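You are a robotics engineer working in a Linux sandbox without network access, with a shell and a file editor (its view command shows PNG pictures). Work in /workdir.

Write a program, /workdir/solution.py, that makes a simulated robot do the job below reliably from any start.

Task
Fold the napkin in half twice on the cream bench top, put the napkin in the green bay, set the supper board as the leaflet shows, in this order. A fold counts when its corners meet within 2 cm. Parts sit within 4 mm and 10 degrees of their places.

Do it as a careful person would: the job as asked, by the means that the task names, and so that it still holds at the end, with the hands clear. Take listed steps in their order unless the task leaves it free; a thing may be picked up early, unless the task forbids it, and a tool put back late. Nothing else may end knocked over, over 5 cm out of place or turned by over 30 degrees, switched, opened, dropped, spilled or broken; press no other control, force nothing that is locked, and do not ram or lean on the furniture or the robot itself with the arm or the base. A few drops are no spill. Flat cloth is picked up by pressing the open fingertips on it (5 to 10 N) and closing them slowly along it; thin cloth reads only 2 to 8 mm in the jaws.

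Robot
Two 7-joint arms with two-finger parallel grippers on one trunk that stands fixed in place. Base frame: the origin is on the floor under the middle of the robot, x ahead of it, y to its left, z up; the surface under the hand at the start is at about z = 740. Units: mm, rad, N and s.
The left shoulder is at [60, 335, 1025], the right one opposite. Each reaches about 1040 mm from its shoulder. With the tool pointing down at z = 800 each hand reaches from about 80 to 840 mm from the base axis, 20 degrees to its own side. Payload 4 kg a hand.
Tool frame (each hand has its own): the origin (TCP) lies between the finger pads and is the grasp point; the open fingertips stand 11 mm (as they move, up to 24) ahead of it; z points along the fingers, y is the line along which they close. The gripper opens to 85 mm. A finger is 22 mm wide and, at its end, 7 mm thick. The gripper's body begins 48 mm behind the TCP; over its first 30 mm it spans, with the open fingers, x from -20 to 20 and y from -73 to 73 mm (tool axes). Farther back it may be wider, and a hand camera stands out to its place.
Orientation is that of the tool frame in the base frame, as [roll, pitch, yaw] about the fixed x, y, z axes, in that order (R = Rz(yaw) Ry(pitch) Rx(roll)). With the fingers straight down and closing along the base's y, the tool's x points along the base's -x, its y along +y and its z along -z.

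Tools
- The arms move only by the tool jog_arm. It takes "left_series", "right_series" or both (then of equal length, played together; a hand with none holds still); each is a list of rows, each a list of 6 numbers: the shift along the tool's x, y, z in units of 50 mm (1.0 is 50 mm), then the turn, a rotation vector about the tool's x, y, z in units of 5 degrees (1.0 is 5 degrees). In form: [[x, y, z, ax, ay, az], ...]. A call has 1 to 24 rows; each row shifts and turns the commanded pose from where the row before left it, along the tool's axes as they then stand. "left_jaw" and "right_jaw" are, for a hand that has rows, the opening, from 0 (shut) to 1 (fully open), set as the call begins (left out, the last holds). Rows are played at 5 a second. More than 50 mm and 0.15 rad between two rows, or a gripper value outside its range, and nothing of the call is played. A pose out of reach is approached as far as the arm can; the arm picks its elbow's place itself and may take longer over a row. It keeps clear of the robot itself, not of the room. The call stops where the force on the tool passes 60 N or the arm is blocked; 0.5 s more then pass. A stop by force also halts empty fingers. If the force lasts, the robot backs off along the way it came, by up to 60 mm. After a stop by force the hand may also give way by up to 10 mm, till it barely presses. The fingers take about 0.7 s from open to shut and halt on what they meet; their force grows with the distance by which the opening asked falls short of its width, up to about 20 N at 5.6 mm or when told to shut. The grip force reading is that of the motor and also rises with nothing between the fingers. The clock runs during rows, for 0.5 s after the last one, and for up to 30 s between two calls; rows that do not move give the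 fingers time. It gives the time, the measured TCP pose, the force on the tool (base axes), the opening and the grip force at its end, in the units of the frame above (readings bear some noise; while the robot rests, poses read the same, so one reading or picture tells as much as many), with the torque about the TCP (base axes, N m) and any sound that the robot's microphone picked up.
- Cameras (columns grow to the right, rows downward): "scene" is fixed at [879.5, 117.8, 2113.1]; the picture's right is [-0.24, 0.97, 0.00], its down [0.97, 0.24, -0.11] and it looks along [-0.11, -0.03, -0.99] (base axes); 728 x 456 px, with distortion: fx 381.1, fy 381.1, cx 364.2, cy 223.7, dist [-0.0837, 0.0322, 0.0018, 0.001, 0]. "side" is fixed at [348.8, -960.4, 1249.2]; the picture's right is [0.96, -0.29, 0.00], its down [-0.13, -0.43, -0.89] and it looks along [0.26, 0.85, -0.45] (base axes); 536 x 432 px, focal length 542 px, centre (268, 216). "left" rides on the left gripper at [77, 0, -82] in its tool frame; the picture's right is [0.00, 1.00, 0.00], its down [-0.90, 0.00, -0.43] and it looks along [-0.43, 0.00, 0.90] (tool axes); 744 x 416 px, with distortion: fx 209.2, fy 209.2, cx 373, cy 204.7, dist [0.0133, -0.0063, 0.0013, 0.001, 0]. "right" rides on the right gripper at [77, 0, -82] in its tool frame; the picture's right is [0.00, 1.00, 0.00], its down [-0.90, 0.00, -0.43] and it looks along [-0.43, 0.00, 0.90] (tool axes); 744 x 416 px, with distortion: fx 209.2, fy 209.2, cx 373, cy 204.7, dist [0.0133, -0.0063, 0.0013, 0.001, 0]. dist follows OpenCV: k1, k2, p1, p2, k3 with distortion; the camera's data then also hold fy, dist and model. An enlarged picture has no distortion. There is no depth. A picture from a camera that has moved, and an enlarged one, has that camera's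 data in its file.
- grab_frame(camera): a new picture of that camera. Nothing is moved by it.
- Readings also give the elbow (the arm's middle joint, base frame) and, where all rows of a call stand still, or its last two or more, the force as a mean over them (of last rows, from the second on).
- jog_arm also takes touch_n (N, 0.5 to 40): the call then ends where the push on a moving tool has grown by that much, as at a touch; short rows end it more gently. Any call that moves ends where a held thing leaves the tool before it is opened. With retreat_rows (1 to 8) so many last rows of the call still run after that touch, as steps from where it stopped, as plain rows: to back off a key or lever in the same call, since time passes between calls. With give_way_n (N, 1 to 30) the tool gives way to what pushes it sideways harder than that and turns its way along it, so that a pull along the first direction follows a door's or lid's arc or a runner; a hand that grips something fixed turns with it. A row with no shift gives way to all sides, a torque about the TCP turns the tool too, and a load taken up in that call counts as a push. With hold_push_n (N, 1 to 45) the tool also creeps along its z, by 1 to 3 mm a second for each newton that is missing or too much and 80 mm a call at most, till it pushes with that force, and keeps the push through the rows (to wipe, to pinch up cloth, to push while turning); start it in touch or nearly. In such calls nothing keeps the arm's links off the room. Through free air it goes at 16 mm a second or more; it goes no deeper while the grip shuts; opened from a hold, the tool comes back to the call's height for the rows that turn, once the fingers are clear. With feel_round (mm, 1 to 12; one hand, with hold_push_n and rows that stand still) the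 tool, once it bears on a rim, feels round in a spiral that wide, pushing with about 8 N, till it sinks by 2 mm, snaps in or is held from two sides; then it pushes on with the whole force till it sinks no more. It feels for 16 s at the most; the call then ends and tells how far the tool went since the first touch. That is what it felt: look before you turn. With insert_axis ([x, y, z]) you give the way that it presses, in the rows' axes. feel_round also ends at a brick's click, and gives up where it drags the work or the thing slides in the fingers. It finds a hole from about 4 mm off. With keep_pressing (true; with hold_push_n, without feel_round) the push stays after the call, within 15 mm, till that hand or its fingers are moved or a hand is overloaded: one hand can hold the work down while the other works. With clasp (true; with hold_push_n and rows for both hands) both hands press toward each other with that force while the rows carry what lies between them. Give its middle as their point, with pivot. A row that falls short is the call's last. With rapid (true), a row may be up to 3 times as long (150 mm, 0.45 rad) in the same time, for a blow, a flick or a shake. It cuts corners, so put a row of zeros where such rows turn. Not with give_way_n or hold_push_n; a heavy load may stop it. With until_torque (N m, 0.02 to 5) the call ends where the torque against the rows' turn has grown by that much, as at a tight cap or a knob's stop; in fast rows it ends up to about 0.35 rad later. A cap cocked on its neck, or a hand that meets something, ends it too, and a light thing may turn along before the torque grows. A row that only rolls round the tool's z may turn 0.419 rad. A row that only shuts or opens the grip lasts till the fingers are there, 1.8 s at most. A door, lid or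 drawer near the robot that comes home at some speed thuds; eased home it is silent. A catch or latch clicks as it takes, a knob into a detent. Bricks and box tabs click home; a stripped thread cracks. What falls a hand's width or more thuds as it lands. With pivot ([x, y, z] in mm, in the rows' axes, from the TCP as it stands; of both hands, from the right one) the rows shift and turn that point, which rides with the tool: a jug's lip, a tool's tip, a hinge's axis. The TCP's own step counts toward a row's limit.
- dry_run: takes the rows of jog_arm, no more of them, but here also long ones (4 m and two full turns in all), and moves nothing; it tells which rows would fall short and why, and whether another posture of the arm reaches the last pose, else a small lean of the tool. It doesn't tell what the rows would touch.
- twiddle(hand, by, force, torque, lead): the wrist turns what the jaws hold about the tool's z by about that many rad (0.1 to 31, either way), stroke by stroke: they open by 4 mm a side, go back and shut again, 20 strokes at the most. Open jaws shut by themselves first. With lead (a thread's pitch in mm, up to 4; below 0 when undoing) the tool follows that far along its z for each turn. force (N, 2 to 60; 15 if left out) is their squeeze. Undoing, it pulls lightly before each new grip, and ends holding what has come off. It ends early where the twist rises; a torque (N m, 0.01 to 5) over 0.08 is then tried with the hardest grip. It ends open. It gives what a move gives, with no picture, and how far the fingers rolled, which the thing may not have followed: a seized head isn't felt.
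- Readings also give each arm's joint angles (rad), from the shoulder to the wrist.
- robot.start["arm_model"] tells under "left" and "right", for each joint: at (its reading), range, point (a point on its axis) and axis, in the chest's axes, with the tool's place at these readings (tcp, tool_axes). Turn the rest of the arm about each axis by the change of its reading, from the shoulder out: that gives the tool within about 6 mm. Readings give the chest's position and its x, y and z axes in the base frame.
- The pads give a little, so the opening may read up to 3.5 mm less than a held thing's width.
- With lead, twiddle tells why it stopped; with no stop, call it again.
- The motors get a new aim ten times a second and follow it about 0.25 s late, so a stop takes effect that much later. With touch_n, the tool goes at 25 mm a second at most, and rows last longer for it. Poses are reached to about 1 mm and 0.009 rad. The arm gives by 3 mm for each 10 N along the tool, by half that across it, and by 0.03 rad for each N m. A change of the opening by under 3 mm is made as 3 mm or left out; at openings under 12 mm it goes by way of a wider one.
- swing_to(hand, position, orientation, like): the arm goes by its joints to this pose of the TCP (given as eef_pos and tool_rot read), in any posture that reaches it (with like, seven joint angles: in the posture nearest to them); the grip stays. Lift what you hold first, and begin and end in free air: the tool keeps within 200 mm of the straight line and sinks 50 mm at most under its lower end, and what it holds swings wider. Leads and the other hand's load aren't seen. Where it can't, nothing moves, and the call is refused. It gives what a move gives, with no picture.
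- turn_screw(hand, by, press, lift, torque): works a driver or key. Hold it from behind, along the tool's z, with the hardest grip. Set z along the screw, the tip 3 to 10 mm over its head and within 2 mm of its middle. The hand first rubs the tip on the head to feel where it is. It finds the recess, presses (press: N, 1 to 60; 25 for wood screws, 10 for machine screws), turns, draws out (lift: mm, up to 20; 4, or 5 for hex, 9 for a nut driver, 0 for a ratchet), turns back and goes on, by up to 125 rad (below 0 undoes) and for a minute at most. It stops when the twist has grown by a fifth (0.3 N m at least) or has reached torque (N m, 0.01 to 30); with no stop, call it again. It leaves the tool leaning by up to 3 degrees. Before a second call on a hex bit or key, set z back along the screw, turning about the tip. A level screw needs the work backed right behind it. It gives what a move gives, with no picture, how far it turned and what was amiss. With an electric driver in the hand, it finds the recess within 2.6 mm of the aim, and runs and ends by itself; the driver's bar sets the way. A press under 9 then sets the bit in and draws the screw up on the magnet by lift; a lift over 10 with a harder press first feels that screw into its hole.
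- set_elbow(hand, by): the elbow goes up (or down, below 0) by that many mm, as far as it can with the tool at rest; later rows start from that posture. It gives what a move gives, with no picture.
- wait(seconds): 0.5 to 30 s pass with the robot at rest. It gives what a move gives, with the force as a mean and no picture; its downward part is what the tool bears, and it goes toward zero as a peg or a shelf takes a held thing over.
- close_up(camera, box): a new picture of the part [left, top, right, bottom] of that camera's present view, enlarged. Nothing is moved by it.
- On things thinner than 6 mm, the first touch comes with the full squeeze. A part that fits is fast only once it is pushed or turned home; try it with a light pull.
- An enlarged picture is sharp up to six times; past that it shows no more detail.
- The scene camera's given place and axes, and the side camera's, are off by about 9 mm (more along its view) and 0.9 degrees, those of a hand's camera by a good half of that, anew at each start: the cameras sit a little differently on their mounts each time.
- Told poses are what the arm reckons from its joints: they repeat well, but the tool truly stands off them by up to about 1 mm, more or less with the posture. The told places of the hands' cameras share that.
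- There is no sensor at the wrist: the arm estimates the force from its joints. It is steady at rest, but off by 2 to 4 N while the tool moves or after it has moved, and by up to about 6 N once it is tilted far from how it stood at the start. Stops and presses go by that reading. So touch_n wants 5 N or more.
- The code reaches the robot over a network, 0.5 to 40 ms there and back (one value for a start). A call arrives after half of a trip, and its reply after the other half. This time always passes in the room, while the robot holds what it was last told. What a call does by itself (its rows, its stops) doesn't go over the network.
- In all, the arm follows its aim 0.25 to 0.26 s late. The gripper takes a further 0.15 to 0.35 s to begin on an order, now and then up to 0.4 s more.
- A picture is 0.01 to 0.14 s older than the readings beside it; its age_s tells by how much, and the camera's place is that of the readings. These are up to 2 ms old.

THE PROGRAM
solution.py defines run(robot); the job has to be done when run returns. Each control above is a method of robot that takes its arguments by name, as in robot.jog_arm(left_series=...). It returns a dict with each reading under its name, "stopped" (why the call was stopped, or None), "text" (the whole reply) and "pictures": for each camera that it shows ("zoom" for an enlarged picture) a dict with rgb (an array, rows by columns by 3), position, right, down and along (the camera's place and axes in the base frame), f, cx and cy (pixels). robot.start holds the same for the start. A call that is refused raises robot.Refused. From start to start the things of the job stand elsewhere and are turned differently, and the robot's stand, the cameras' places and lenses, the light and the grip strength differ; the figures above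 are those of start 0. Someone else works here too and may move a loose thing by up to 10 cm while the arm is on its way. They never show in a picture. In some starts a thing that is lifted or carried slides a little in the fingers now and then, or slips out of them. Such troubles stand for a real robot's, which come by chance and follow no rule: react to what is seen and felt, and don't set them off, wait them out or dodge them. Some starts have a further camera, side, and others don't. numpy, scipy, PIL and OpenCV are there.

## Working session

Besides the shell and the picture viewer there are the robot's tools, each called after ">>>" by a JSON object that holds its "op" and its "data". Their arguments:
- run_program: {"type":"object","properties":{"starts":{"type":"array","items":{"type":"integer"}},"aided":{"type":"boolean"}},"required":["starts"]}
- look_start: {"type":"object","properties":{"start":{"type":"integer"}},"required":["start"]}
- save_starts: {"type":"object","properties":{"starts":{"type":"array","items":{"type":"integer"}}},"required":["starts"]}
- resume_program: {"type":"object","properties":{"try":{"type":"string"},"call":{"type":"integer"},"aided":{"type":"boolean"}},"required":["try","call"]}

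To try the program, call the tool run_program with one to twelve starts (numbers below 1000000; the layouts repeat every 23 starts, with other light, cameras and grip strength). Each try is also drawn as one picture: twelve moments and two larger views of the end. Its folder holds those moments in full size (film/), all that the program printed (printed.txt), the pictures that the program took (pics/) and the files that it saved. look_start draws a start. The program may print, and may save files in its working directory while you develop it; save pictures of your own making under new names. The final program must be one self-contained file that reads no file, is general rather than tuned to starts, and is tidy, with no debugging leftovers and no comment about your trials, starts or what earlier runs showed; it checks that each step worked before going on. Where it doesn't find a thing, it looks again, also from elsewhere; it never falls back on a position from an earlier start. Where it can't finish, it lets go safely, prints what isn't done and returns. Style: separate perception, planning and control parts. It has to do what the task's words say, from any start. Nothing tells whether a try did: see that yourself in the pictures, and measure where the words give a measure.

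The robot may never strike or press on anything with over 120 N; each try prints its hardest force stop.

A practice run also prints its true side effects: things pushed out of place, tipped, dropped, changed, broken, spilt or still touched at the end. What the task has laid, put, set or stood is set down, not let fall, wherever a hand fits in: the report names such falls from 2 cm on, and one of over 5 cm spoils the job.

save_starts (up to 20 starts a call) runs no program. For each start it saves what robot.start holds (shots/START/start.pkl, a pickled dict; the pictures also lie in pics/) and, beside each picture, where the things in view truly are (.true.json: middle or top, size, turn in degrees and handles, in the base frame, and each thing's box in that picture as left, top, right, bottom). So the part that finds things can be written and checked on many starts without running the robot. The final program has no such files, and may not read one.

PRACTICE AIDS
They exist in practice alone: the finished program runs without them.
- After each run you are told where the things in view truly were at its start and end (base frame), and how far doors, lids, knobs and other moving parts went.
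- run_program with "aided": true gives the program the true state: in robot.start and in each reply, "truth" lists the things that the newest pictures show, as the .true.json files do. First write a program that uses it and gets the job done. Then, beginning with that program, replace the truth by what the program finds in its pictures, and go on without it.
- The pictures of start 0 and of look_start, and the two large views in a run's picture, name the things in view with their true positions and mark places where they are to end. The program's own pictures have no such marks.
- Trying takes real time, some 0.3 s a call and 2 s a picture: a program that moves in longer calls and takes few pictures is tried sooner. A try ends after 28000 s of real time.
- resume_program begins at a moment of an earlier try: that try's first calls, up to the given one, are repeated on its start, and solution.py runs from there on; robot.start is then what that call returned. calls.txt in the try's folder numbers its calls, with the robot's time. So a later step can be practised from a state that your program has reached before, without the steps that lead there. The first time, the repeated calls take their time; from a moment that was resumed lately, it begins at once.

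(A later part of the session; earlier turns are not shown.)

```bash
cd /workdir; cat src/1_geometry.py src/2_things.py src/4_perception_cloth.py
```

```text
"""Folds a napkin twice, lays it in the green bay and sets the supper board.

Parts of this file: geometry, knowledge of the things, perception, planning, control, the job.
Lengths are in mm and angles in rad. Heights named z count from the floor, others from the bench.
"""
from dataclasses import dataclass, replace
from itertools import combinations, cycle, product

import cv2
import numpy as np
from scipy.optimize import least_squares
from scipy.spatial.transform import Rotation

# ======================================================================================
# Geometry
# ======================================================================================

TOP = 740.0
UP = np.array([0.0, 0.0, 1.0])
HANDS = ("left", "right")


class Failure(Exception):
    """A step could not be done."""


def other(hand):
    return HANDS[1 - HANDS.index(hand)]


def rot(vector):
    return Rotation.from_rotvec(vector).as_matrix()


def rotvec(matrix):
    return Rotation.from_matrix(matrix).as_rotvec()


def spin(angle):
    return rot(UP * angle)


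def norm(vector):
    return float(np.linalg.norm(vector))


def unit(vector):
    return np.asarray(vector, float) / max(norm(vector), 1e-9)


def wrap(angle, period=2 * np.pi):
    return (angle + period / 2) % period - period / 2


def bearing(vector):
    vector = np.asarray(vector, float)
    return np.arctan2(vector[..., 1], vector[..., 0])


def toward(angle):
    return np.stack([np.cos(angle), np.sin(angle), 0.0 * angle], -1)


def flat(vector):
    return np.array([vector[0], vector[1], 0.0])


def above(point, height=0.0):
    """The point at this height over the bench top."""
    return np.array([point[0], point[1], TOP + height])


@dataclass
class Pose:
    """A place and a set of axes (as columns)."""
    p: np.ndarray
    R: np.ndarray

    @staticmethod
    def level(point, yaw, height=0.0):
        return Pose(above(point, height), spin(yaw))

    @property
    def yaw(self):
        return bearing(self.R[:, 0])

    def out(self, local):
        return np.asarray(local, float) @ self.R.T + self.p

    def into(self, points):
        return (np.asarray(points, float) - self.p) @ self.R

    def __matmul__(self, other):
        return Pose(self.out(other.p), self.R @ other.R)

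    def inverse(self):
        return Pose(-self.p @ self.R, self.R.T)

    def moved(self, shift):
        return Pose(self.p + shift, self.R)

    def raised(self, height):
        return self.moved(UP * height)

    def turned(self, angle):
        return Pose(self.p, self.R @ spin(angle))

    def along(self, x, y=0.0, z=0.0):
        return Pose(self.out([x, y, z]), self.R)

    def blend(self, other, share):
        return Pose(self.p + share * (other.p - self.p),
                    self.R @ rot(share * rotvec(self.R.T @ other.R)))


def lathe(profile, count=48):
    """Points on a solid of revolution about z, from its (radius, height) profile."""
    angle = np.linspace(0, 2 * np.pi, count, endpoint=False)
    return np.vstack([np.c_[r * np.cos(angle), r * np.sin(angle), np.full(count, h)]
                      for r, h in profile])


# ======================================================================================
# Knowledge of the things
# ======================================================================================

BENCH_SIZE = (690.0, 1190.0)
BENCH_COLOUR = (0.09, 0.13)

SIDE = 314.0        # of the napkin
CELL = SIDE / 8     # between its white lines
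HEM = 37.0          # from the last of them to its edge
HALF_FOLDED = 150.5     # from a fold to the edges that meet
STRIP = (HALF_FOLDED, 308.0)
SQUARE = (HALF_FOLDED, HALF_FOLDED)
DIAGONAL = SIDE * np.sqrt(2)
INSET = 33.0        # how far within a corner it is pinched

# The board's x runs from the bay to the seats, its y away from the carrot's slot.
BOARD_HALF = (205.0, 108.0)
DECK = 12.0
RIM = 4.0
BAY_MIDDLE = (-100.0, 0.0, DECK)
BAY_HALF = 96.5
BAY_WALL = 26.0
SEAT_RINGS = ((50, 68, 24.3), (160, 68, 23.3), (105, 35, 16.8), (50, -12, 23.3), (160, -12, 23.3))
SLOT = (105, -78, 60.0, 15.5)
SOCKET_FLOOR = 18.0
SOCKET_TOP = 34.0


@dataclass(frozen=True, eq=False)
class Kind:
    """A sort of loose part. Its frame stands on the surface under it, with z up."""
    name: str
    colour: str
    pieces: tuple               # convex sets of points whose outlines show; the first has the colour
    radius: float
    height: float
    grip_width: float = 0.0
    grip_height: float = 0.0    # how far down the fingertips go
    fill: tuple = (0.7, 1.0)    # least and greatest share of the first piece that has the colour
    gap: float = 3.0            # how far apart the scraps of that colour lie
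    proof: float = 0.45         # the share of its outlines that a picture has to bear out
    period: float = 0.0         # the turn after which it looks the same; 0 if any turn will do
    star: tuple = ()            # radius, height and bearing of a point of its stars


def turned(*profiles):
    return tuple(lathe(profile) for profile in profiles)


def carrot_points():
    """The carrot on its side, pointing along x, about the middle of its length."""
    points = lathe(((7.0, -54.5), (13.0, -47.5), (6.1, 49.0), (2.6, 54.5)))
    return points[:, [2, 0, 1]] @ rot([0, 0.072, 0]).T + [0, 0, 9.3]


CLEMENTINE = Kind("clementine", "orange",
                  turned([(24 * np.cos(t), 19.3 + 21.3 * np.sin(t)) for t in np.linspace(-1.2, 1.3, 21)]),
                  24.5, 40, 49, 11, proof=0.3)
PIE = Kind("mince pie", "filling", turned([(20.6, 22.7)], [(27, 18), (27.3, 19.7), (26.3, 20.4)]),
           27.5, 23, 55, 8, fill=(0.25, 0.8), gap=7, period=2 * np.pi / 5, star=(14.5, 23, np.pi / 2))
CARROT = Kind("carrot", "orange", (carrot_points(),), 13, 26, 21, 4, period=2 * np.pi)
HOLDER = Kind("candle holder", "gold",
              turned([(22.2, 0.5), (22.2, 4.8), (11.8, 33.8)], [(11.8, 33.8)], [(8.2, 33.8)],
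                     [(11.8, 17.7), (11.8, 33.8)]),
              22.5, SOCKET_TOP, 24, 14, fill=(0.5, 1.0), proof=0.25)
CANDLE = Kind("candle", "green", turned([(7.8, 0.3), (7.8, 45.6), (3.2, 51.6)]), 8, 58, 16, 25, proof=0.25)
RING = Kind("candle ring", "red", turned([(15.7, 0), (15.7, 8.8)], [(8.6, 8.8)]),
            16, 9, 32, 1.5, fill=(0.25, 0.88), gap=9, period=np.pi / 3, star=(12.3, 9, 0))
BOTTLE = Kind("milk bottle", "red",
              turned([(15.2, 81.5), (15.2, 90.7), (14.2, 91.7)], [(23.3, 0), (23.3, 55.6)]),
              23.5, 92, 31, 74, fill=(0.88, 1.0))
REST = Kind("candle rest", "brown", turned([(20, 0), (20, 16)], [(8.5, 16)]), 20, 16, fill=(0.6, 1.0))
KINDS = (CLEMENTINE, PIE, CARROT, HOLDER, CANDLE, RING, BOTTLE, REST)


@dataclass(frozen=True, eq=False)
class Step:
    """A part and where it goes, in the board's frame."""
    kind: Kind
    seat: tuple
    sink: float = RIM       # how deep it sinks into its seat
    play: float = 1.5       # how far to try to each side if it meets the rim
    stacked: bool = False   # whether it goes on the part before it
    turn: float = 0.0

    def pose(self, board):
        return board @ Pose(np.array(self.seat, float), spin(self.turn))


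LEAFLET = (Step(CLEMENTINE, (105, 35, DECK)),
           Step(PIE, (50, -12, DECK)),
           Step(PIE, (160, -12, DECK)),
           Step(CARROT, (105, -78, DECK), play=0),
           Step(HOLDER, (160, 68, DECK)),
           Step(CANDLE, (160, 68, DECK + SOCKET_FLOOR), SOCKET_TOP - SOCKET_FLOOR, 0.8, True),
           Step(RING, (160, 68, DECK + SOCKET_TOP), SOCKET_FLOOR + CANDLE.height - SOCKET_TOP, 0.9, True),
           Step(BOTTLE, (50, 68, DECK)))


@dataclass(eq=False)
class Part:
    kind: Kind
    pose: Pose
    support: float = 0.0    # the share of its outlines that the picture bears out


def same_spot(part, second):
    return norm(flat(part.pose.p - second.pose.p)) < 0.8 * (part.kind.radius + second.kind.radius)


def footprint(kind):
    """Points round the underside of a part."""
    return kind.pieces[0][::6] if kind is CARROT else lathe(((kind.radius, 0),), 12)


def closing_steps(kind):
    """The openings by which the fingers close on a part; a pie takes only a slow, light squeeze."""
    return (58.0, 54.5, 51.2, 48.0) if kind is PIE else (kind.grip_width - 10,)


def squeezed(kind, axis, width):
    """The shape of a part between fingers that close along this axis: a pie gives, the others don't."""
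    give = max(0.0, 1 - (width + 1.5) / kind.grip_width) if kind is PIE else 0.0
    return replace(kind, pieces=tuple(piece - give * np.outer(piece @ axis, axis) for piece in kind.pieces))


# ---------------------------------------------------------------- the napkin

@dataclass
class Tip:
    """A point of the napkin's outline. `lattice` tells how much it looks like a true corner."""
    p: np.ndarray
    outward: float
    angle: float
    lattice: float

    @property
    def true(self):
        """A corner shows its cell if it lies flat, and is sharper than any fold's end if it is pleated."""
        return self.lattice > 0.42 or self.angle < 1.3

    @property
    def spot(self):
        """Where it is pinched."""
        return above(self.p - INSET * toward(self.outward))


class Cloth:
    """The napkin as it shows from above: its outline, and the white lines on it."""
    STEP = 1.5

    def __init__(self, view, frame, half):
        self.frame, self.half = frame, half
        points = grid(frame, half, half, self.STEP)
        red, yellow = view.sample(view.red, points), view.sample(view.yellow, points)
        mask = ((red > 0.5) & (yellow < 0.3) | (red > 0.33) & (yellow < 0.06)).astype(np.uint8)
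        mask = cv2.morphologyEx(cv2.morphologyEx(mask, cv2.MORPH_CLOSE, disc(9)), cv2.MORPH_OPEN, disc(3))
        contours = cv2.findContours(mask, cv2.RETR_EXTERNAL, cv2.CHAIN_APPROX_NONE)[0]
        contour = max(contours, key=cv2.contourArea, default=np.zeros((1, 1, 2), np.int32))
        self.mask = cv2.drawContours(np.zeros_like(mask), [contour], 0, 1, -1)
        self.share = self.mask.sum() * (self.STEP / SIDE) ** 2
        if self.share < 0.06:
            raise Failure("the napkin does not show")
        unseen = np.pad(np.isnan(red), 1, constant_values=True)
        self.whole = not np.any(unseen & (cv2.dilate(np.pad(self.mask, 1), disc(5)) > 0))
        self.middle = points[self.mask > 0].mean(0)
        self.white = np.nan_to_num(1 - red / np.nanpercentile(red[self.mask > 0], 65))
        self.outline = self.even(points[contour[:, 0, 1], contour[:, 0, 0]])

    @staticmethod
    def even(points, pitch=2.0):
        """A closed line, smoothed and counterclockwise, with its points evenly spaced."""
        points = sum(np.roll(points, shift, 0) for shift in (-1, 0, 1)) / 3
        if np.cross(points - points[0], np.roll(points, -1, 0) - points[0])[:, 2].sum() < 0:
            points = points[::-1]
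        points = np.vstack([points, points[:1]])
        along = np.r_[0, np.cumsum(np.linalg.norm(np.diff(points, axis=0), axis=1))]
        return np.column_stack([np.interp(np.arange(0, along[-1], pitch), along, axis) for axis in points.T])

    def sample(self, image, points):
        """One of its images at a two-dimensional array of points."""
        cells = ((self.frame.into(points)[..., :2] + self.half) / self.STEP - 0.5).astype(np.float32)
        return cv2.remap(image.astype(np.float32), cells[..., 1], cells[..., 0], cv2.INTER_LINEAR)

    def depth(self, point, outward):
        """How far the napkin goes back from a point."""
        return float(np.max((point - self.outline) @ toward(outward)))

    def chord(self, frame):
        """How far the outline reaches behind and ahead along a frame's x axis."""
        local = frame.into(self.outline)
        near = local[np.abs(local[:, 1]) < 9, 0]
        return np.array([np.median(part[part > part.max() - 15]) if part.size else 0.0 for part in (-near, near)])

    def line_strength(self, corner, edge, across):
        """How plainly a white line runs along an edge, a cell away from it."""
        along = np.linspace(6, 62, 20)
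        offsets = np.array([(near, near + slant) for near in np.arange(31, 45, 1.5) for slant in np.arange(-9, 10, 3)])
        away = offsets[:, :1] + (offsets[:, 1:] - offsets[:, :1]) * along / 62
        points = corner + along[:, None] * edge + away[..., None] * across
        line = self.sample(self.white, points) - self.sample(self.white, points - 9 * across)
        return float(np.percentile(line, 30, axis=1).max())

    def white_line(self, frame):
        """The y of the white line that runs along a frame's x axis, close by its origin; NaN if none shows."""
        offsets = np.arange(-18, 18.1, 0.5)
        points = frame.out([[(x, y, 0) for y in offsets] for x in range(-18, 19, 2)])
        profile = np.median(self.sample(self.white, points), axis=0)
        weights = np.maximum(profile - 0.6 * profile.max(), 0) * (np.abs(offsets - offsets[profile.argmax()]) < 7)
        return float(weights @ offsets / weights.sum()) if profile.max() - profile.min() > 0.25 else np.nan

    def onto_line(self, frame):
        """A frame, moved sideways onto the white line that runs by it."""
        return frame.along(0, np.nan_to_num(self.white_line(frame)))

    def ledge(self, frame):
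        """How far lower layers stick out past the top one, at the hem that a frame's x axis points to."""
        inset = 10.0
        return inset + self.white_line(frame.along(self.chord(frame)[1] - HEM - inset).turned(np.pi / 2))

    def mismatch(self, frame, fold):
        """How far apart the layers end along a frame's x axis. If a fold lies behind, what one has more another lacks."""
        excess = 1.4 * (self.chord(frame).sum() - HALF_FOLDED) if fold else 0.0
        return float(np.nan_to_num(np.max([abs(self.ledge(frame)), excess]), nan=SIDE))

    def open_corner(self, frame, leg):
        """The frames, just within a corner of the folded napkin, that point to its two hems.

        The corner lies ahead along a frame's x axis, and to its left if `leg` is 1, else to its right.
        """
        for _ in range(2):
            frame = frame.along(self.chord(frame)[1] - 26)
            frame = frame.along(0, leg * (self.chord(frame.turned(leg * np.pi / 2))[1] - 26))
        return frame, frame.turned(leg * np.pi / 2)

    def gap(self, frame, leg, folds):
        """How far apart the napkin's own corners lie at such a corner, after so many folds."""
        first, second = self.open_corner(frame, leg)
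        return float(np.hypot(self.mismatch(first, True), self.mismatch(second, folds > 1)))

    def top_corner(self, frame, leg):
        """The tip of the top layer at such a corner."""
        hems = self.open_corner(frame, leg)
        point = hems[0].p + sum((26 - np.nan_to_num(self.ledge(hem))) * hem.R[:, 0] for hem in hems)
        return Tip(point, frame.yaw + leg * np.pi / 4, np.pi / 2, 1.0)

    def askew(self, *sides):
        """By how much its outline differs from a rectangle with these sides, the shorter first."""
        frame, half = self.box()
        misses = (np.abs(frame.into(self.outline)[:, :2]) - half).max(1)
        return float(max(np.abs(2 * half - sides).max(), np.percentile(np.abs(misses), 90)))

    def box(self):
        """The rectangle that fits the outline: its frame, with x along the shorter side, and half sizes."""
        middle, sides, degrees = cv2.minAreaRect(self.outline[:, :2].astype(np.float32))

        def misses(values):
            local = np.abs(Pose.level(values[:2], values[2] / LEVER).into(self.outline)[:, :2])
            return (local - values[3:]).max(1)

        start = [*middle, np.radians(degrees) * LEVER, *np.divide(sides, 2)]
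        x, y, turn, *half = least_squares(misses, start, loss="cauchy", f_scale=3.0).x
        frame = Pose.level((x, y), turn / LEVER + np.pi / 2 * (half[0] > half[1]))
        return frame, np.sort(half)

    def tips(self):
        """The outline's sharp points, the likeliest true corner first."""
        line = self.outline
        ahead, behind = (np.roll(line, -24 * sign, 0) - np.roll(line, -4 * sign, 0) for sign in (1, -1))
        angles = np.arctan2(np.cross(ahead, behind)[:, 2], (ahead * behind).sum(1)) % (2 * np.pi)
        bulge = np.cross(np.roll(line, -9, 0) - line, np.roll(line, 9, 0) - line)[:, 2] / -np.linalg.norm(
            np.roll(line, -9, 0) - np.roll(line, 9, 0), axis=1)
        tips = []
        for index in np.argsort(bulge):
            if bulge[index] > -4.5:
                break
            if angles[index] < 2.4 and all(norm(line[index] - tip.p) > 35 for tip in tips):
                first, second = unit(ahead[index]), unit(behind[index])
                outward = bearing(first) + angles[index] / 2 + np.pi
                point = line[index] + 3 * toward(outward)
                lattice = min(self.line_strength(point, first, second), self.line_strength(point, second, first))
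                tips.append(Tip(point, wrap(outward), angles[index], lattice))
        return sorted(tips, key=lambda tip: -tip.lattice)

    def corners(self):
        """The four points of the outline that span the most, counterclockwise."""
        tips = self.tips()
        hull = cv2.convexHull(self.outline[:, :2].astype(np.float32), returnPoints=False)[:, 0]
        points = [tip.p for tip in tips]
        for point in self.outline[hull]:
            if all(norm(point - each) > 30 for each in points):
                points.append(point)
        tips += [Tip(point, bearing(point - self.middle), np.pi, 0.0) for point in points[len(tips):]]

        def span(four):
            area = np.cross(four[2].p - four[0].p, four[3].p - four[1].p)[2]
            return area * (1 + 0.1 * sum(tip.true for tip in four))

        return list(max(combinations(sorted(tips, key=lambda tip: bearing(tip.p - self.middle)), 4), key=span))


def free_edges(corners, about_flat):
    """The pairs of these corners, each counterclockwise, that an edge of the napkin runs between."""
    edges = []
    for first, second in zip(corners, corners[1:] + corners[:1]):
        edge = second.p - first.p
        askew = (wrap(bearing(edge) - first.outward - 0.75 * np.pi), wrap(bearing(edge) - second.outward - 0.25 * np.pi))
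        plain = first.true and second.true and max(first.lattice, second.lattice) > 0.42
        if (plain or about_flat) and 0.76 < norm(edge) / SIDE < 1.1 and np.abs(askew).max() < 0.6:
            edges.append((first, second))
    return edges


def fit_square(corners):
    """The frame of the flat napkin that fits its four corners; one of them may well be out of place."""
    points = np.array([tip.p for tip in corners]) @ (1, 1j, 0)
    spokes = DIAGONAL / 2 * 1j ** (np.arange(4) + 0.5)
    trust = np.array([1.0 if tip.true else 0.4 for tip in corners])
    weights = trust
    for _ in range(8):
        middle, offset = np.average(points, weights=weights), np.average(spokes, weights=weights)
        yaw = np.angle(weights @ ((points - middle) * np.conj(spokes - offset)))
        middle -= offset * np.exp(1j * yaw)
        misses = np.abs(points - middle - spokes * np.exp(1j * yaw))
        weights = trust / (1 + (misses / (8 + np.sort(misses)[2])) ** 4)
    return Pose.level((middle.real, middle.imag), yaw)
```

```bash
cd /workdir; cat src/6_planning_cloth.py
```

```text
# ---------------------------------------------------------------- the napkin

OVERHANG = 110.0    # how far past the bench's end a corner may be drawn
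SPAN = 235.0        # how far apart the hands hold two neighbouring corners
APEX_SPOT = 58.0    # how far from its middle, toward its closed corner, the folded napkin is taken
RIDGE = 126.0       # how far from the middle the hands pinch the line of the first fold
FIRST_GATHER = 52.0     # how wide the fingers open to pinch the first fold
SECOND_GATHER = 66.0    # and the second


def fingertips(point, axes, opening=0.0):
    """The tool's pose that puts the lowest part of its fingertips at a point."""
    low = np.clip(-axes[2, :2] / 0.05, -1, 1) * (0.9 * PAD, 5)
    return Pose(point - axes @ [*low, tip_length(opening)], axes)


class Room:
    """Where on the bench top there is room for the napkin."""

    def __init__(self, world):
        self.world, self.bench = world, world.bench

    def inside(self, points, aside=0.0):
        """How far points lie within the bench's edges; `aside` moves its two ends out."""
        return (np.divide(BENCH_SIZE, 2) + (0, aside) - np.abs(self.bench.into(points)[..., :2])).min(-1)

    def clear(self, points):
        """How far points lie from the parts, the board and the leaflet that stands behind it."""
        columns, board = self.world.columns, self.world.board
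        parts = (np.linalg.norm(points[..., None, :2] - columns[:, :2], axis=-1) - columns[:, 2]).min(-1)
        beside = (np.abs(board.into(points)[..., :2]) - BOARD_HALF).max(-1)
        local = (points - board.p) @ self.bench.R
        leaflet = np.maximum(BOARD_HALF[1] + 40 - local[..., 0], np.abs(local[..., 1]) - BOARD_HALF[0] - 40)
        return np.minimum(parts, np.minimum(beside + 10, leaflet))

    def free_side(self, near):
        """The way to the end of the bench, near a point, that nothing stands on, and where along it that end begins."""
        columns, board = self.world.columns[1:], self.world.board
        way = self.bench.R[:, 1] * np.sign((near - board.p) @ self.bench.R[:, 1])
        return way, np.max(columns[:, :2] @ way[:2] + columns[:, 2], initial=board.p @ way + BOARD_HALF[0] + 40)

    def free_end(self, points, near, aside=0.0):
        """How far points lie within that end of the bench."""
        way, limit = self.free_side(near)
        return np.minimum(points @ way - limit, self.inside(points, aside))


@dataclass
class Pull:
    """A pull on the napkin: the points that the fingers pass, and which way its corner points at each."""
    points: np.ndarray
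    headings: np.ndarray

    def poses(self, arm, inward=0.0, height=22.0):
        """The tool's pose for the pinch, `inward` from the first point, and its poses on the way."""
        spot, turns = self.points[0], self.headings - self.headings[0]
        twists = turns - [wrap(arm.outward(point) - arm.outward(spot)) for point in self.points]

        def effort(offset):
            side = self.headings[0] + offset
            twist = np.abs(wrap(side - arm.outward(spot)) + twists).max()
            return (least_lean(arm, spot, np.array(side)) + 0.4 * abs(wrap(offset, np.pi))
                    + 0.05 * twist + 2 * max(0.0, twist - 2.5))

        side = self.headings[0] + min(np.arange(16) * np.pi / 8, key=effort)
        grasp = spot - inward * toward(self.headings[0])
        pinch = fingertips(grasp, tool_axes(side, float(least_lean(arm, grasp, np.array(side)))))
        return pinch, [held_pose(arm, pinch.into(spot), point + UP * height, tool_axes(side + turn))
                       for point, turn in zip(self.points[1:], turns[1:])]


def plan_pull(arm, room, cloth, tip, worth, overhang=OVERHANG):
    """The score of the best pull on a tip, and that pull.

    The napkin is taken to follow like a trailer. `worth` rates pulls by where they end, how far they
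    turn the napkin and how far they draw it out. It may pass the bench's ends by `overhang`.
    """
    start = tip.spot
    offsets, bends, breaks = (each.ravel() for each in np.meshgrid(
        np.radians(np.arange(-90, 91, 10)), np.linspace(-0.008, 0.008, 17), (0, 8, 16)))
    points, axles = np.tile(start, (len(bends), 1)), np.tile(above(cloth.middle), (len(bends), 1))
    length = np.full(len(bends), norm(start - axles[0]))
    first, heading = bearing(start - axles[0]), tip.outward + offsets
    width = np.abs((cloth.outline - cloth.middle) @ toward(first + np.pi / 2)).max()
    tail = cloth.depth(cloth.middle, first)
    gain, alive = np.zeros(len(bends)), np.ones(len(bends), bool)
    trace, best = [(points, np.zeros(len(bends)))], (0.0, 0, 0)

    def margins(ahead):
        aside = np.cross(UP, ahead) * np.minimum(width + 0.15 * gain, max(width, 190))[:, None]
        body = np.stack([axles + aside, axles - aside, axles - ahead * tail, points + INSET * ahead, points], 1)
        return room.free_end(body, cloth.middle, overhang) + (15, 15, 15, -20, -50)

    slack = np.minimum(margins(toward(first + gain)), 0)
    for index in range(1, 33):
        heading = heading + 20 * bends * (index > breaks)
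        points = points + 20 * toward(heading)
        reach = np.linalg.norm(points - axles, axis=1)
        ahead = (points - axles) / reach[:, None]
        alive &= reach > length - 25
        more = np.maximum(reach - length, 0)
        gain, length = gain + more, np.minimum(length + 0.4 * more, np.maximum(length, DIAGONAL / 2 - INSET))
        axles = points - ahead * np.minimum(reach, length)[:, None]
        alive &= ((margins(ahead) > slack - 8).all(1) & (room.bench.into(points)[:, 0] < 200)
                  & (np.linalg.norm((points - arm.shoulder)[:, :2], axis=1) < REACH + 230))
        turns = trace[-1][1] + wrap(bearing(ahead) - first - trace[-1][1])
        trace.append((points, turns))
        scores = (worth(points, turns, gain) - 2 * index - 20 * np.abs(offsets) - 1000 * np.abs(bends)
                  - 0.4 * np.maximum(-room.inside(points), 0))
        scores[~alive | (np.abs(turns) > 2.7)] = -1
        best = max(best, (scores.max(), int(scores.argmax()), index))
    score, choice, count = best
    points, turns = (np.array([step[k][choice] for step in trace[:count + 1]]) for k in (0, 1))
    return score, Pull(points, tip.outward + turns)


def plan_opening(arm, room, cloth, last):
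    """The pull that is likeliest to open the napkin further, or None. `last` is the pull before it, if any."""
    tips = [tip for tip in cloth.tips() if room.inside(tip.spot, OVERHANG + 40) > 10]
    options = [(0.0, None)]
    for tip in tips[:6]:
        wanted = 2 * (DIAGONAL - cloth.depth(tip.p, tip.outward)) + 40
        score, pull = plan_pull(arm, room, cloth, tip, lambda points, turns, gain: np.minimum(gain, wanted),
                                OVERHANG if last else -25)
        trust = 1.0 if tip.lattice > 0.55 else 0.7 if tip.true else 0.2
        fresh = last is None or norm(tip.spot - last.points[-1]) > 70
        options.append((score * trust * (1.0 if fresh else 0.25), pull))
    return max(options, key=lambda option: option[0])[1]


def arm_gap(arms, ends):
    """How near two arms come, seen from above, when they are stretched to these points; arrays broadcast."""
    shares = np.linspace(0, 1, 10)[:, None]
    lines = [(arm.shoulder + shares * (end - arm.shoulder)[..., None, :]) @ (1, 1j, 0) for arm, end in zip(arms, ends)]
    return np.abs(lines[0][..., :, None] - lines[1][..., None, :]).min((-1, -2))


def strain(arms, spots, easy=0.6, price=0.3):
    """How hard it is for two arms to reach these spots at once; up to about 1 will do."""
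    leans = np.array([least_lean(arm, spot, arm.outward(spot)) for arm, spot in zip(arms, spots)])
    return (price * leans + 3 * np.maximum(leans - easy, 0)).sum(0) + 0.05 * np.maximum(150 - arm_gap(arms, spots), 0)


def plan_fetch(arm, arms, room, cloth, edges):
    """The pull that best brings the two corners of one of these edges within reach of both arms, or None."""
    options = [(0.0, None)]
    for edge, index in product(edges, (0, 1)):
        offset = edge[1 - index].spot - edge[index].spot

        def worth(points, turns, gain):
            partners = points + norm(offset) * toward(bearing(offset) + turns)
            eased = strain(arms, (points, partners)[::1 - 2 * index])
            return 500 / (1 + np.maximum(eased - 0.2, 0)) - 30 * np.abs(turns) - 0.2 * gain

        if room.inside(edge[index].spot, OVERHANG + 40) > 10:
            options.append(plan_pull(arm, room, cloth, edge[index], worth))
    return max(options, key=lambda option: option[0])[1]


def plan_hang(arms, folders, room, edge):
    """Two pulls that lift the napkin by the corners of an edge and lay it flat where it can be folded.

    `arms` are the left and the right arm, `folders` the farther and the nearer one.
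    """
    spots = np.array([tip.spot for tip in edge])
    middles = grid(room.bench, *np.divide(BENCH_SIZE, 2), 23).reshape(-1, 3)
    middles = middles[room.free_end(middles, spots[0]) > SIDE / 2]
    middles, yaws = np.repeat(middles, 17, 0), np.tile(room.bench.yaw + np.radians(np.linspace(120, 240, 17)), len(middles))
    ahead, across = toward(yaws), toward(yaws + np.pi / 2)
    ends = [middles + (SIDE / 2 - 0.7 * INSET) * ahead + sign * SPAN / 2 * across for sign in (-1, 1)]
    costs = strain(arms, ends) + 0.02 * crowding(room, middles, yaws)
    costs += 0.3 * np.min([fold_costs(folders, middles, yaws + turn * np.pi / 2) for turn in range(4)], 0)
    costs += 0.02 * np.maximum(55 - room.clear(np.array(ends)), 0).sum(0)
    runs = np.arange(330, 150, -20)
    costs = [costs + (330 - run) / 150 + strain(arms, [end - run * ahead + 335 * UP for end in ends], 1.45, 0.05) for run in runs]
    which, best = np.unravel_index(np.argmin(costs), np.shape(costs))
    run, yaw, end = runs[which], yaws[best], (ends[0][best] + ends[1][best]) / 2
    DBG("  lay", room.bench.into(middles[best])[:2], round(np.degrees(wrap(yaw - room.bench.yaw))), "run", run, round(np.min(costs), 2))
    first, top = spots.mean(0), end - run * toward(yaw)
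    turn = wrap(bearing(spots[1] - spots[0]) - np.pi / 2 - yaw)
    stops = [(first + share * (top - first) + height * UP, share) for share, height in ((0, 0), (0, 50), (0.4, 200), (1, 312))]
    stops += [(top + share * (end - top) + height * UP, 1) for share, height in ((0.08, 265), (0.33, 195), (0.6, 115), (0.85, 40), (1, 0))]
    middles, rests = np.array([stop[0] for stop in stops]), 1 - np.array([stop[1] for stop in stops])
    spans = SPAN + (norm(spots[1] - spots[0]) - SPAN) * rests
    return [Pull(middles + sign * spans[:, None] / 2 * toward(yaw + np.pi / 2 + turn * rests),
                 tip.outward + wrap(yaw + sign * np.pi / 4 - tip.outward) * (1 - rests)) for sign, tip in zip((-1, 1), edge)]


def square_corners(frame):
    """The corners of the flat napkin in a frame, counterclockwise."""
    return frame.out(np.array([(1, 1, 0), (-1, 1, 0), (-1, -1, 0), (1, -1, 0)]) * SIDE / 2)


def quarter_turns(frame):
    return [frame.turned(turn * np.pi / 2) for turn in range(4)]


def least_lean(arm, points, sides, opening=0.0):
    """How much the tool must lean toward `sides` to put its fingertips at points; arrays broadcast."""
    leans = np.arange(0, 1.5, 0.025)
    offset = (points - arm.shoulder)[..., None, :]
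    length = WRIST + tip_length(opening)
    stretch = np.sqrt((offset[..., 0] - length * np.sin(leans) * np.cos(sides)[..., None]) ** 2
                      + (offset[..., 1] - length * np.sin(leans) * np.sin(sides)[..., None]) ** 2
                      + (offset[..., 2] + length * np.cos(leans)) ** 2)
    return np.where(stretch < REACH - 3, leans, 2.0).min(-1)


def held_pose(arm, held, point, axes, stiffness=1.0):
    """The tool's pose with what it holds at a point, tilted as little as the arm's reach allows.

    A tilt about the fingers' closing line twists the cloth, and counts `stiffness` times.
    """
    sides = arm.outward(point) + np.pi / 2 + np.radians(np.arange(-80, 81, 5))
    tilts = -(np.arange(0, 1.5, 0.02)[:, None, None] * toward(sides)).reshape(-1, 3)
    options = Rotation.from_rotvec(tilts).as_matrix() @ axes
    stretch = np.linalg.norm(point - options @ (held + (0, 0, WRIST)) - arm.shoulder, axis=1)
    costs = (tilts ** 2).sum(1) + (stiffness ** 2 - 1) * (tilts @ axes[:, 1]) ** 2 + np.maximum(stretch - REACH, 0)
    best = options[costs.argmin()]
    return Pose(point - best @ held, best)


def shove_poses(arm, start, goal, opening):
    """Tool poses that take the napkin, pressed at its middle, from one frame to another."""
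    shares = np.linspace(0, 1, 7)
    points = above(start.p) + shares[:, None] * flat(goal.p - start.p)
    turns = shares * wrap(goal.yaw - start.yaw)
    options = [arm.outward(points[3]) + offset + turns - turns[3] for offset in np.radians([0, 20, -20, 40, -40])]
    sides = min(options, key=lambda each: least_lean(arm, points, each, opening).max())
    lean = least_lean(arm, points, sides, opening).max()
    return [fingertips(point, tool_axes(side, lean), opening).raised(start.p[2] - TOP) for point, side in zip(points, sides)]


def fold_leans(arms, middles, yaws):
    """The leans of the farther and the nearer hand for first folds with these middles and directions."""
    far, near = (least_lean(arm, middles + x * toward(yaws), yaws, FIRST_GATHER) for arm, x in zip(arms, (-RIDGE, RIDGE)))
    return np.maximum(far, near), near


def fold_costs(arms, middles, yaws):
    """How hard it is for the farther and the nearer arm to pinch first folds with these middles and directions."""
    far, near = leans = fold_leans(arms, middles, yaws)
    wrists = [middles + toward(yaws) * (x - (WRIST + 24) * np.sin(lean))[:, None] for x, lean in zip((-RIDGE, RIDGE), leans)]
    askew = np.abs(wrap(yaws - arms[0].outward(middles)))
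    return (0.3 * far + 3 * np.maximum(far - 0.5, 0) + 2 * near + 9 * np.maximum(askew - 1.3, 0)
            + 0.02 * np.maximum(130 - arm_gap(arms, wrists), 0))


def crowding(room, middles, yaws):
    """By how much room is lacking round the flat napkin with these middles and directions."""
    rim = np.array([(x, y) for x in np.linspace(-1, 1, 7) for y in np.linspace(-1, 1, 7) if max(abs(x), abs(y)) == 1])
    points = middles[:, None] + SIDE / 2 * toward(yaws[:, None] + bearing(rim)) * np.linalg.norm(rim, axis=1)[:, None]
    return np.maximum(-np.minimum(room.clear(points) - 15, room.inside(points) + 10).min(1), 0)


def fold_frame(arms, frame):
    """Of the flat napkin's four frames, the one whose x axis both hands reach best, and how hard that is."""
    frames = quarter_turns(frame)
    costs = fold_costs(arms, np.tile(above(frame.p), (4, 1)), np.array([each.yaw for each in frames]))
    return frames[costs.argmin()], costs.min()


def places(room, frame, clearance):
    """Middles and directions all over the free end of the bench, and what it costs to take a frame there."""
    middles = grid(room.bench, *np.divide(BENCH_SIZE, 2), 18).reshape(-1, 3)
    middles = middles[room.free_end(middles, frame.p) > clearance]
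    turns = np.tile(np.radians(np.arange(-180, 180, 7.5)), len(middles))
    middles = np.repeat(middles, 48, 0)
    return middles, frame.yaw + turns, np.linalg.norm(middles - frame.p, axis=1) / 700 + 0.15 * np.abs(turns)


def plan_berth(arms, room, frame):
    """A frame near that of the flat napkin in which both hands can fold it."""
    middles, yaws, costs = places(room, frame, 100)
    yaws = np.where(np.abs(yaws - frame.yaw) < 0.8, yaws, frame.yaw)
    best = np.argmin(costs + fold_costs(arms, middles, yaws) + 0.02 * crowding(room, middles, yaws))
    return Pose.level(middles[best], yaws[best])


def plan_slide(corners, frame, goal):
    """Where to press on the flat napkin, and where to slide that spot, to bring it nearer to a goal.

    Only outward slides keep it flat. It is taken to follow as a rigid sheet would.
    """
    options = []
    for tip, askew, length in product(corners, np.radians(np.arange(-45, 46, 15)), range(20, 91, 10)):
        start, spoke = above(tip.p - 28 * toward(tip.outward)), bearing(tip.p - frame.p)
        turn = length * np.sin(askew) / (0.62 * DIAGONAL)
        middle = frame.p + length * (np.cos(askew) * toward(spoke) + 0.3 * np.sin(askew) * toward(spoke + np.pi / 2))
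        rest = np.hypot(norm(flat(goal.p - middle)), DIAGONAL / 2 * wrap(goal.yaw - frame.yaw - turn, np.pi / 2))
        options.append((rest + 25 * (not tip.true), start, start + length * toward(spoke + askew)))
    return min(options, key=lambda option: option[0])[1:]


def plan_unfolding(arms, room, frame):
    """A frame for the strip in which the left and the right hand both reach the corners of its open edge."""
    middles, yaws, costs = places(room, frame, SIDE / 2 + 5)
    spots = [middles + 52 * toward(yaws) + side * 130 * toward(yaws + np.pi / 2) for side in (-1, 1)]
    best = np.argmin(costs + strain(arms, spots) + np.maximum(np.abs(wrap(yaws - room.bench.yaw - np.pi)) - 0.5, 0))
    return Pose.level(middles[best], yaws[best], frame.p[2] - TOP)


def plan_strip(arms, room, frame, leg=0):
    """A frame for the strip in which the nearer hand can pinch it across, and both can press on its ends.

    With `leg`, that hand is also to turn a leaf over from the strip's left (1) or right (-1) end.
    """
    middles, yaws, costs = places(room, frame, 110)
    wrists = middles - leg * 440 * toward(yaws + np.pi / 2) + 200 * UP
    stretch = np.linalg.norm(wrists - arms[1].shoulder, axis=1)
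    costs += abs(leg) * np.maximum(np.maximum(stretch - REACH, 300 - stretch), 0) / 100
    turned_away = np.maximum(np.abs(wrap(yaws - arms[1].outward(middles))) - 2.0, 0)
    ends = np.array([middles + x * toward(yaws) + y * toward(yaws + np.pi / 2) for x in (-75, 75) for y in (-154, 0, 154)])
    crowded = np.maximum(-np.minimum(room.clear(ends) - 30, room.inside(ends) - 5).min(0), 0)
    best = np.argmin(costs + 5 * turned_away + 0.03 * crowded + least_lean(arms[1], middles + 30 * toward(yaws), yaws)
                     + np.min([fold_costs(arms, middles, yaws + side * np.pi / 2) for side in (-1, 1)], 0))
    return Pose.level(middles[best], yaws[best], frame.p[2] - TOP)


def turning_way(arm, frame, leg, reach):
    """The pinch on the hem of the square's top leaf, and the tool poses that turn that leaf over like a page."""
    spot = above(frame.out([-8, leg * (reach - 25), 0]))
    side = arm.outward(spot) + wrap(frame.yaw - arm.outward(spot), np.pi)
    pinch = fingertips(spot, tool_axes(side, float(least_lean(arm, spot, np.array(side)))))
    back = -leg * frame.R[:, 1]
    stops = ((10, 40, 0), (55, 92, 0.1), (125, 118, 0.3), (195, 95, 0.6), (245, 50, 0.9), (280, 24, 1.0))
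    return pinch.raised(8), [held_pose(arm, pinch.into(spot), spot + run * back + level * UP,
                                       rot(tilt * np.cross(UP, back)) @ pinch.R) for run, level, tilt in stops]


def laying_ways(side):
    """Moves of the first fold's line that lift the cloth, draw it back, and lay it down toward a side.

    The fingers end tilted along the cloth, so that its layers are not bent and shifted on each other.
    """
    hang, back = (SIDE - FIRST_GATHER) / 2, 260 - SIDE / 4
    stages = ([(back, 35, 0)], [(back, hang + 35, 0), (back / 2, hang + 35, 0), (0, hang + 25, 0)],
              [(25, hang + 2, 0), (70, hang - 12, 0.1), (110, 0.73 * hang, 0.3), (150, 0.5 * hang, 0.5),
               (190, 36, 0.7), (225, 20, 0.7), (260, 14, 0.7)])
    return [[Pose(side * (run - back) + UP * level, rot(tilt * np.cross(UP, side))) for run, level, tilt in stage]
            for stage in stages]


def pinch_across(arm, frame, opening):
    """The tool's pose that pinches a pleat along a frame's x axis with the camera ahead, or None if it can't."""
    spot = above(frame.p)
    for lean in sorted(np.arange(-0.5, 1.0, 0.025), key=abs):
        pose = fingertips(spot, tool_axes(frame.yaw, lean))
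        if arm.reaches(pose, pose.raised(25)) and abs(wrap(frame.yaw - arm.outward(spot))) < 2.5:
            return pose
    return None


def stagger(legs, bottom):
    """How far apart the ends of the strip's layers come to lie, with its right (0) or left (1) half beneath."""
    return float(np.ptp(legs + 4.0 * (np.arange(2) == bottom)))


def ironing_way(arm, room, pinch, spot, bottom):
    """Tool poses that hang a pinched strip before the bench's front edge, and draw it back over that edge.

    So drawn, its ends can't catch on the bench and curl under. Returns them with the way that the
    pleat then runs.
    """
    bench, (way, limit) = room.bench, room.free_side(spot)
    edge = bench.out([-BENCH_SIZE[0] / 2, 0, 0])
    edge = edge + way * (limit + 150 - edge @ way)
    yaw, ahead = bench.yaw + (0.5 - bottom) * np.pi, bench.R[:, 0]
    stops = ((-55, SIDE / 2, 0.3), (-55, 22, 0.7), (75, 18, 0.6), (160, 14, 0.35))
    return [held_pose(arm, pinch.into(spot), above(edge + run * ahead, level),
                      rot(tilt * np.cross(UP, ahead)) @ spin(yaw - pinch.yaw) @ pinch.R, 4)
            for run, level, tilt in stops], yaw


def bay_entry(board, napkin):
    """The bay's frame with x the way that the napkin comes in, and how far before it the board begins."""
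    sign = -np.sign(board.into(napkin)[0])
    return Pose.level(board.out(BAY_MIDDLE), board.yaw + np.pi * (sign < 0)), BOARD_HALF[0] + sign * BAY_MIDDLE[0]


def plan_parking(arm, room, bay, part):
    """A free spot on the bench for a part, past the bay as the napkin comes and easy to reach."""
    spots = grid(room.bench, *np.divide(BENCH_SIZE, 2), 15).reshape(-1, 3)
    space = np.minimum(np.minimum(room.clear(spots), room.inside(spots) + 20) - part.kind.radius, 65)
    stretch = np.maximum(np.linalg.norm((spots - arm.shoulder)[:, :2], axis=1) - REACH + 40, 0)
    scores = space - 0.2 * stretch - 0.02 * np.linalg.norm(spots - part.pose.p, axis=1)
    return spots[np.argmax(np.where(bay.into(spots)[:, 0] > 50, scores, -np.inf))]


@dataclass
class Delivery:
    """How the folded napkin goes to the bay: by which hand, from which frame, and through which frames."""
    hand: str
    start: Pose
    route: list

    def poses(self, arm, frame):
        """The tool's pose at the pinch, if the napkin lies in this frame, and its poses on the route."""
        spot = above(frame.out([APEX_SPOT, 0, 0]))
        lean, turn = min((float(least_lean(arm, spot, np.array(frame.yaw + turn), 78)) + 1e-3 * abs(wrap(
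            frame.yaw + turn - arm.outward(spot))), turn) for turn in (0, np.pi))
        pinch = fingertips(spot, tool_axes(frame.yaw + turn, lean))
        return pinch, [held_pose(arm, pinch.into(spot), each.p, each.R @ tool_axes(turn, lean)) for each in self.route]


def plan_delivery(arms, board, napkin):
    """The napkin is drawn by its closed corner over the bay's wall, and turned square with it inside."""
    bay, run_up = bay_entry(board, napkin)
    stops = ((-run_up - 65, 0, 45, 0), (-run_up + 15, 0, 50, 0), (-85, 0, 50, 0),
             (-30, 2, 45, 5), (15, 20, 36, 27), (44, 48, 22, 52))

    def effort(plan):
        pinch, poses = plan.poses(arms[plan.hand], plan.start)
        leans = [np.arccos(np.clip(-pose.R[2, 2], -1, 1)) for pose in (pinch, *poses)]
        return (1.5 * leans[0] + 0.7 * max(leans) + 3 * abs(poses[-1].R[2, 1]) + 0.3 * leans[-1]
                + 0.3 * abs(wrap(plan.start.yaw - bay.yaw)) + norm(poses[-1].p - arms[plan.hand].shoulder) / 5000)

    return min((Delivery(hand, bay @ Pose(np.array([-run_up - 180, 0, 0]), spin(askew)),
                         [bay @ Pose(np.array([x, sign * y, height]), spin(sign * np.radians(turn)))
                          for x, y, height, turn in stops])
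                for hand in arms for sign in (1, -1) for askew in np.radians([0, 25, -25, 45, -45])), key=effort)
```

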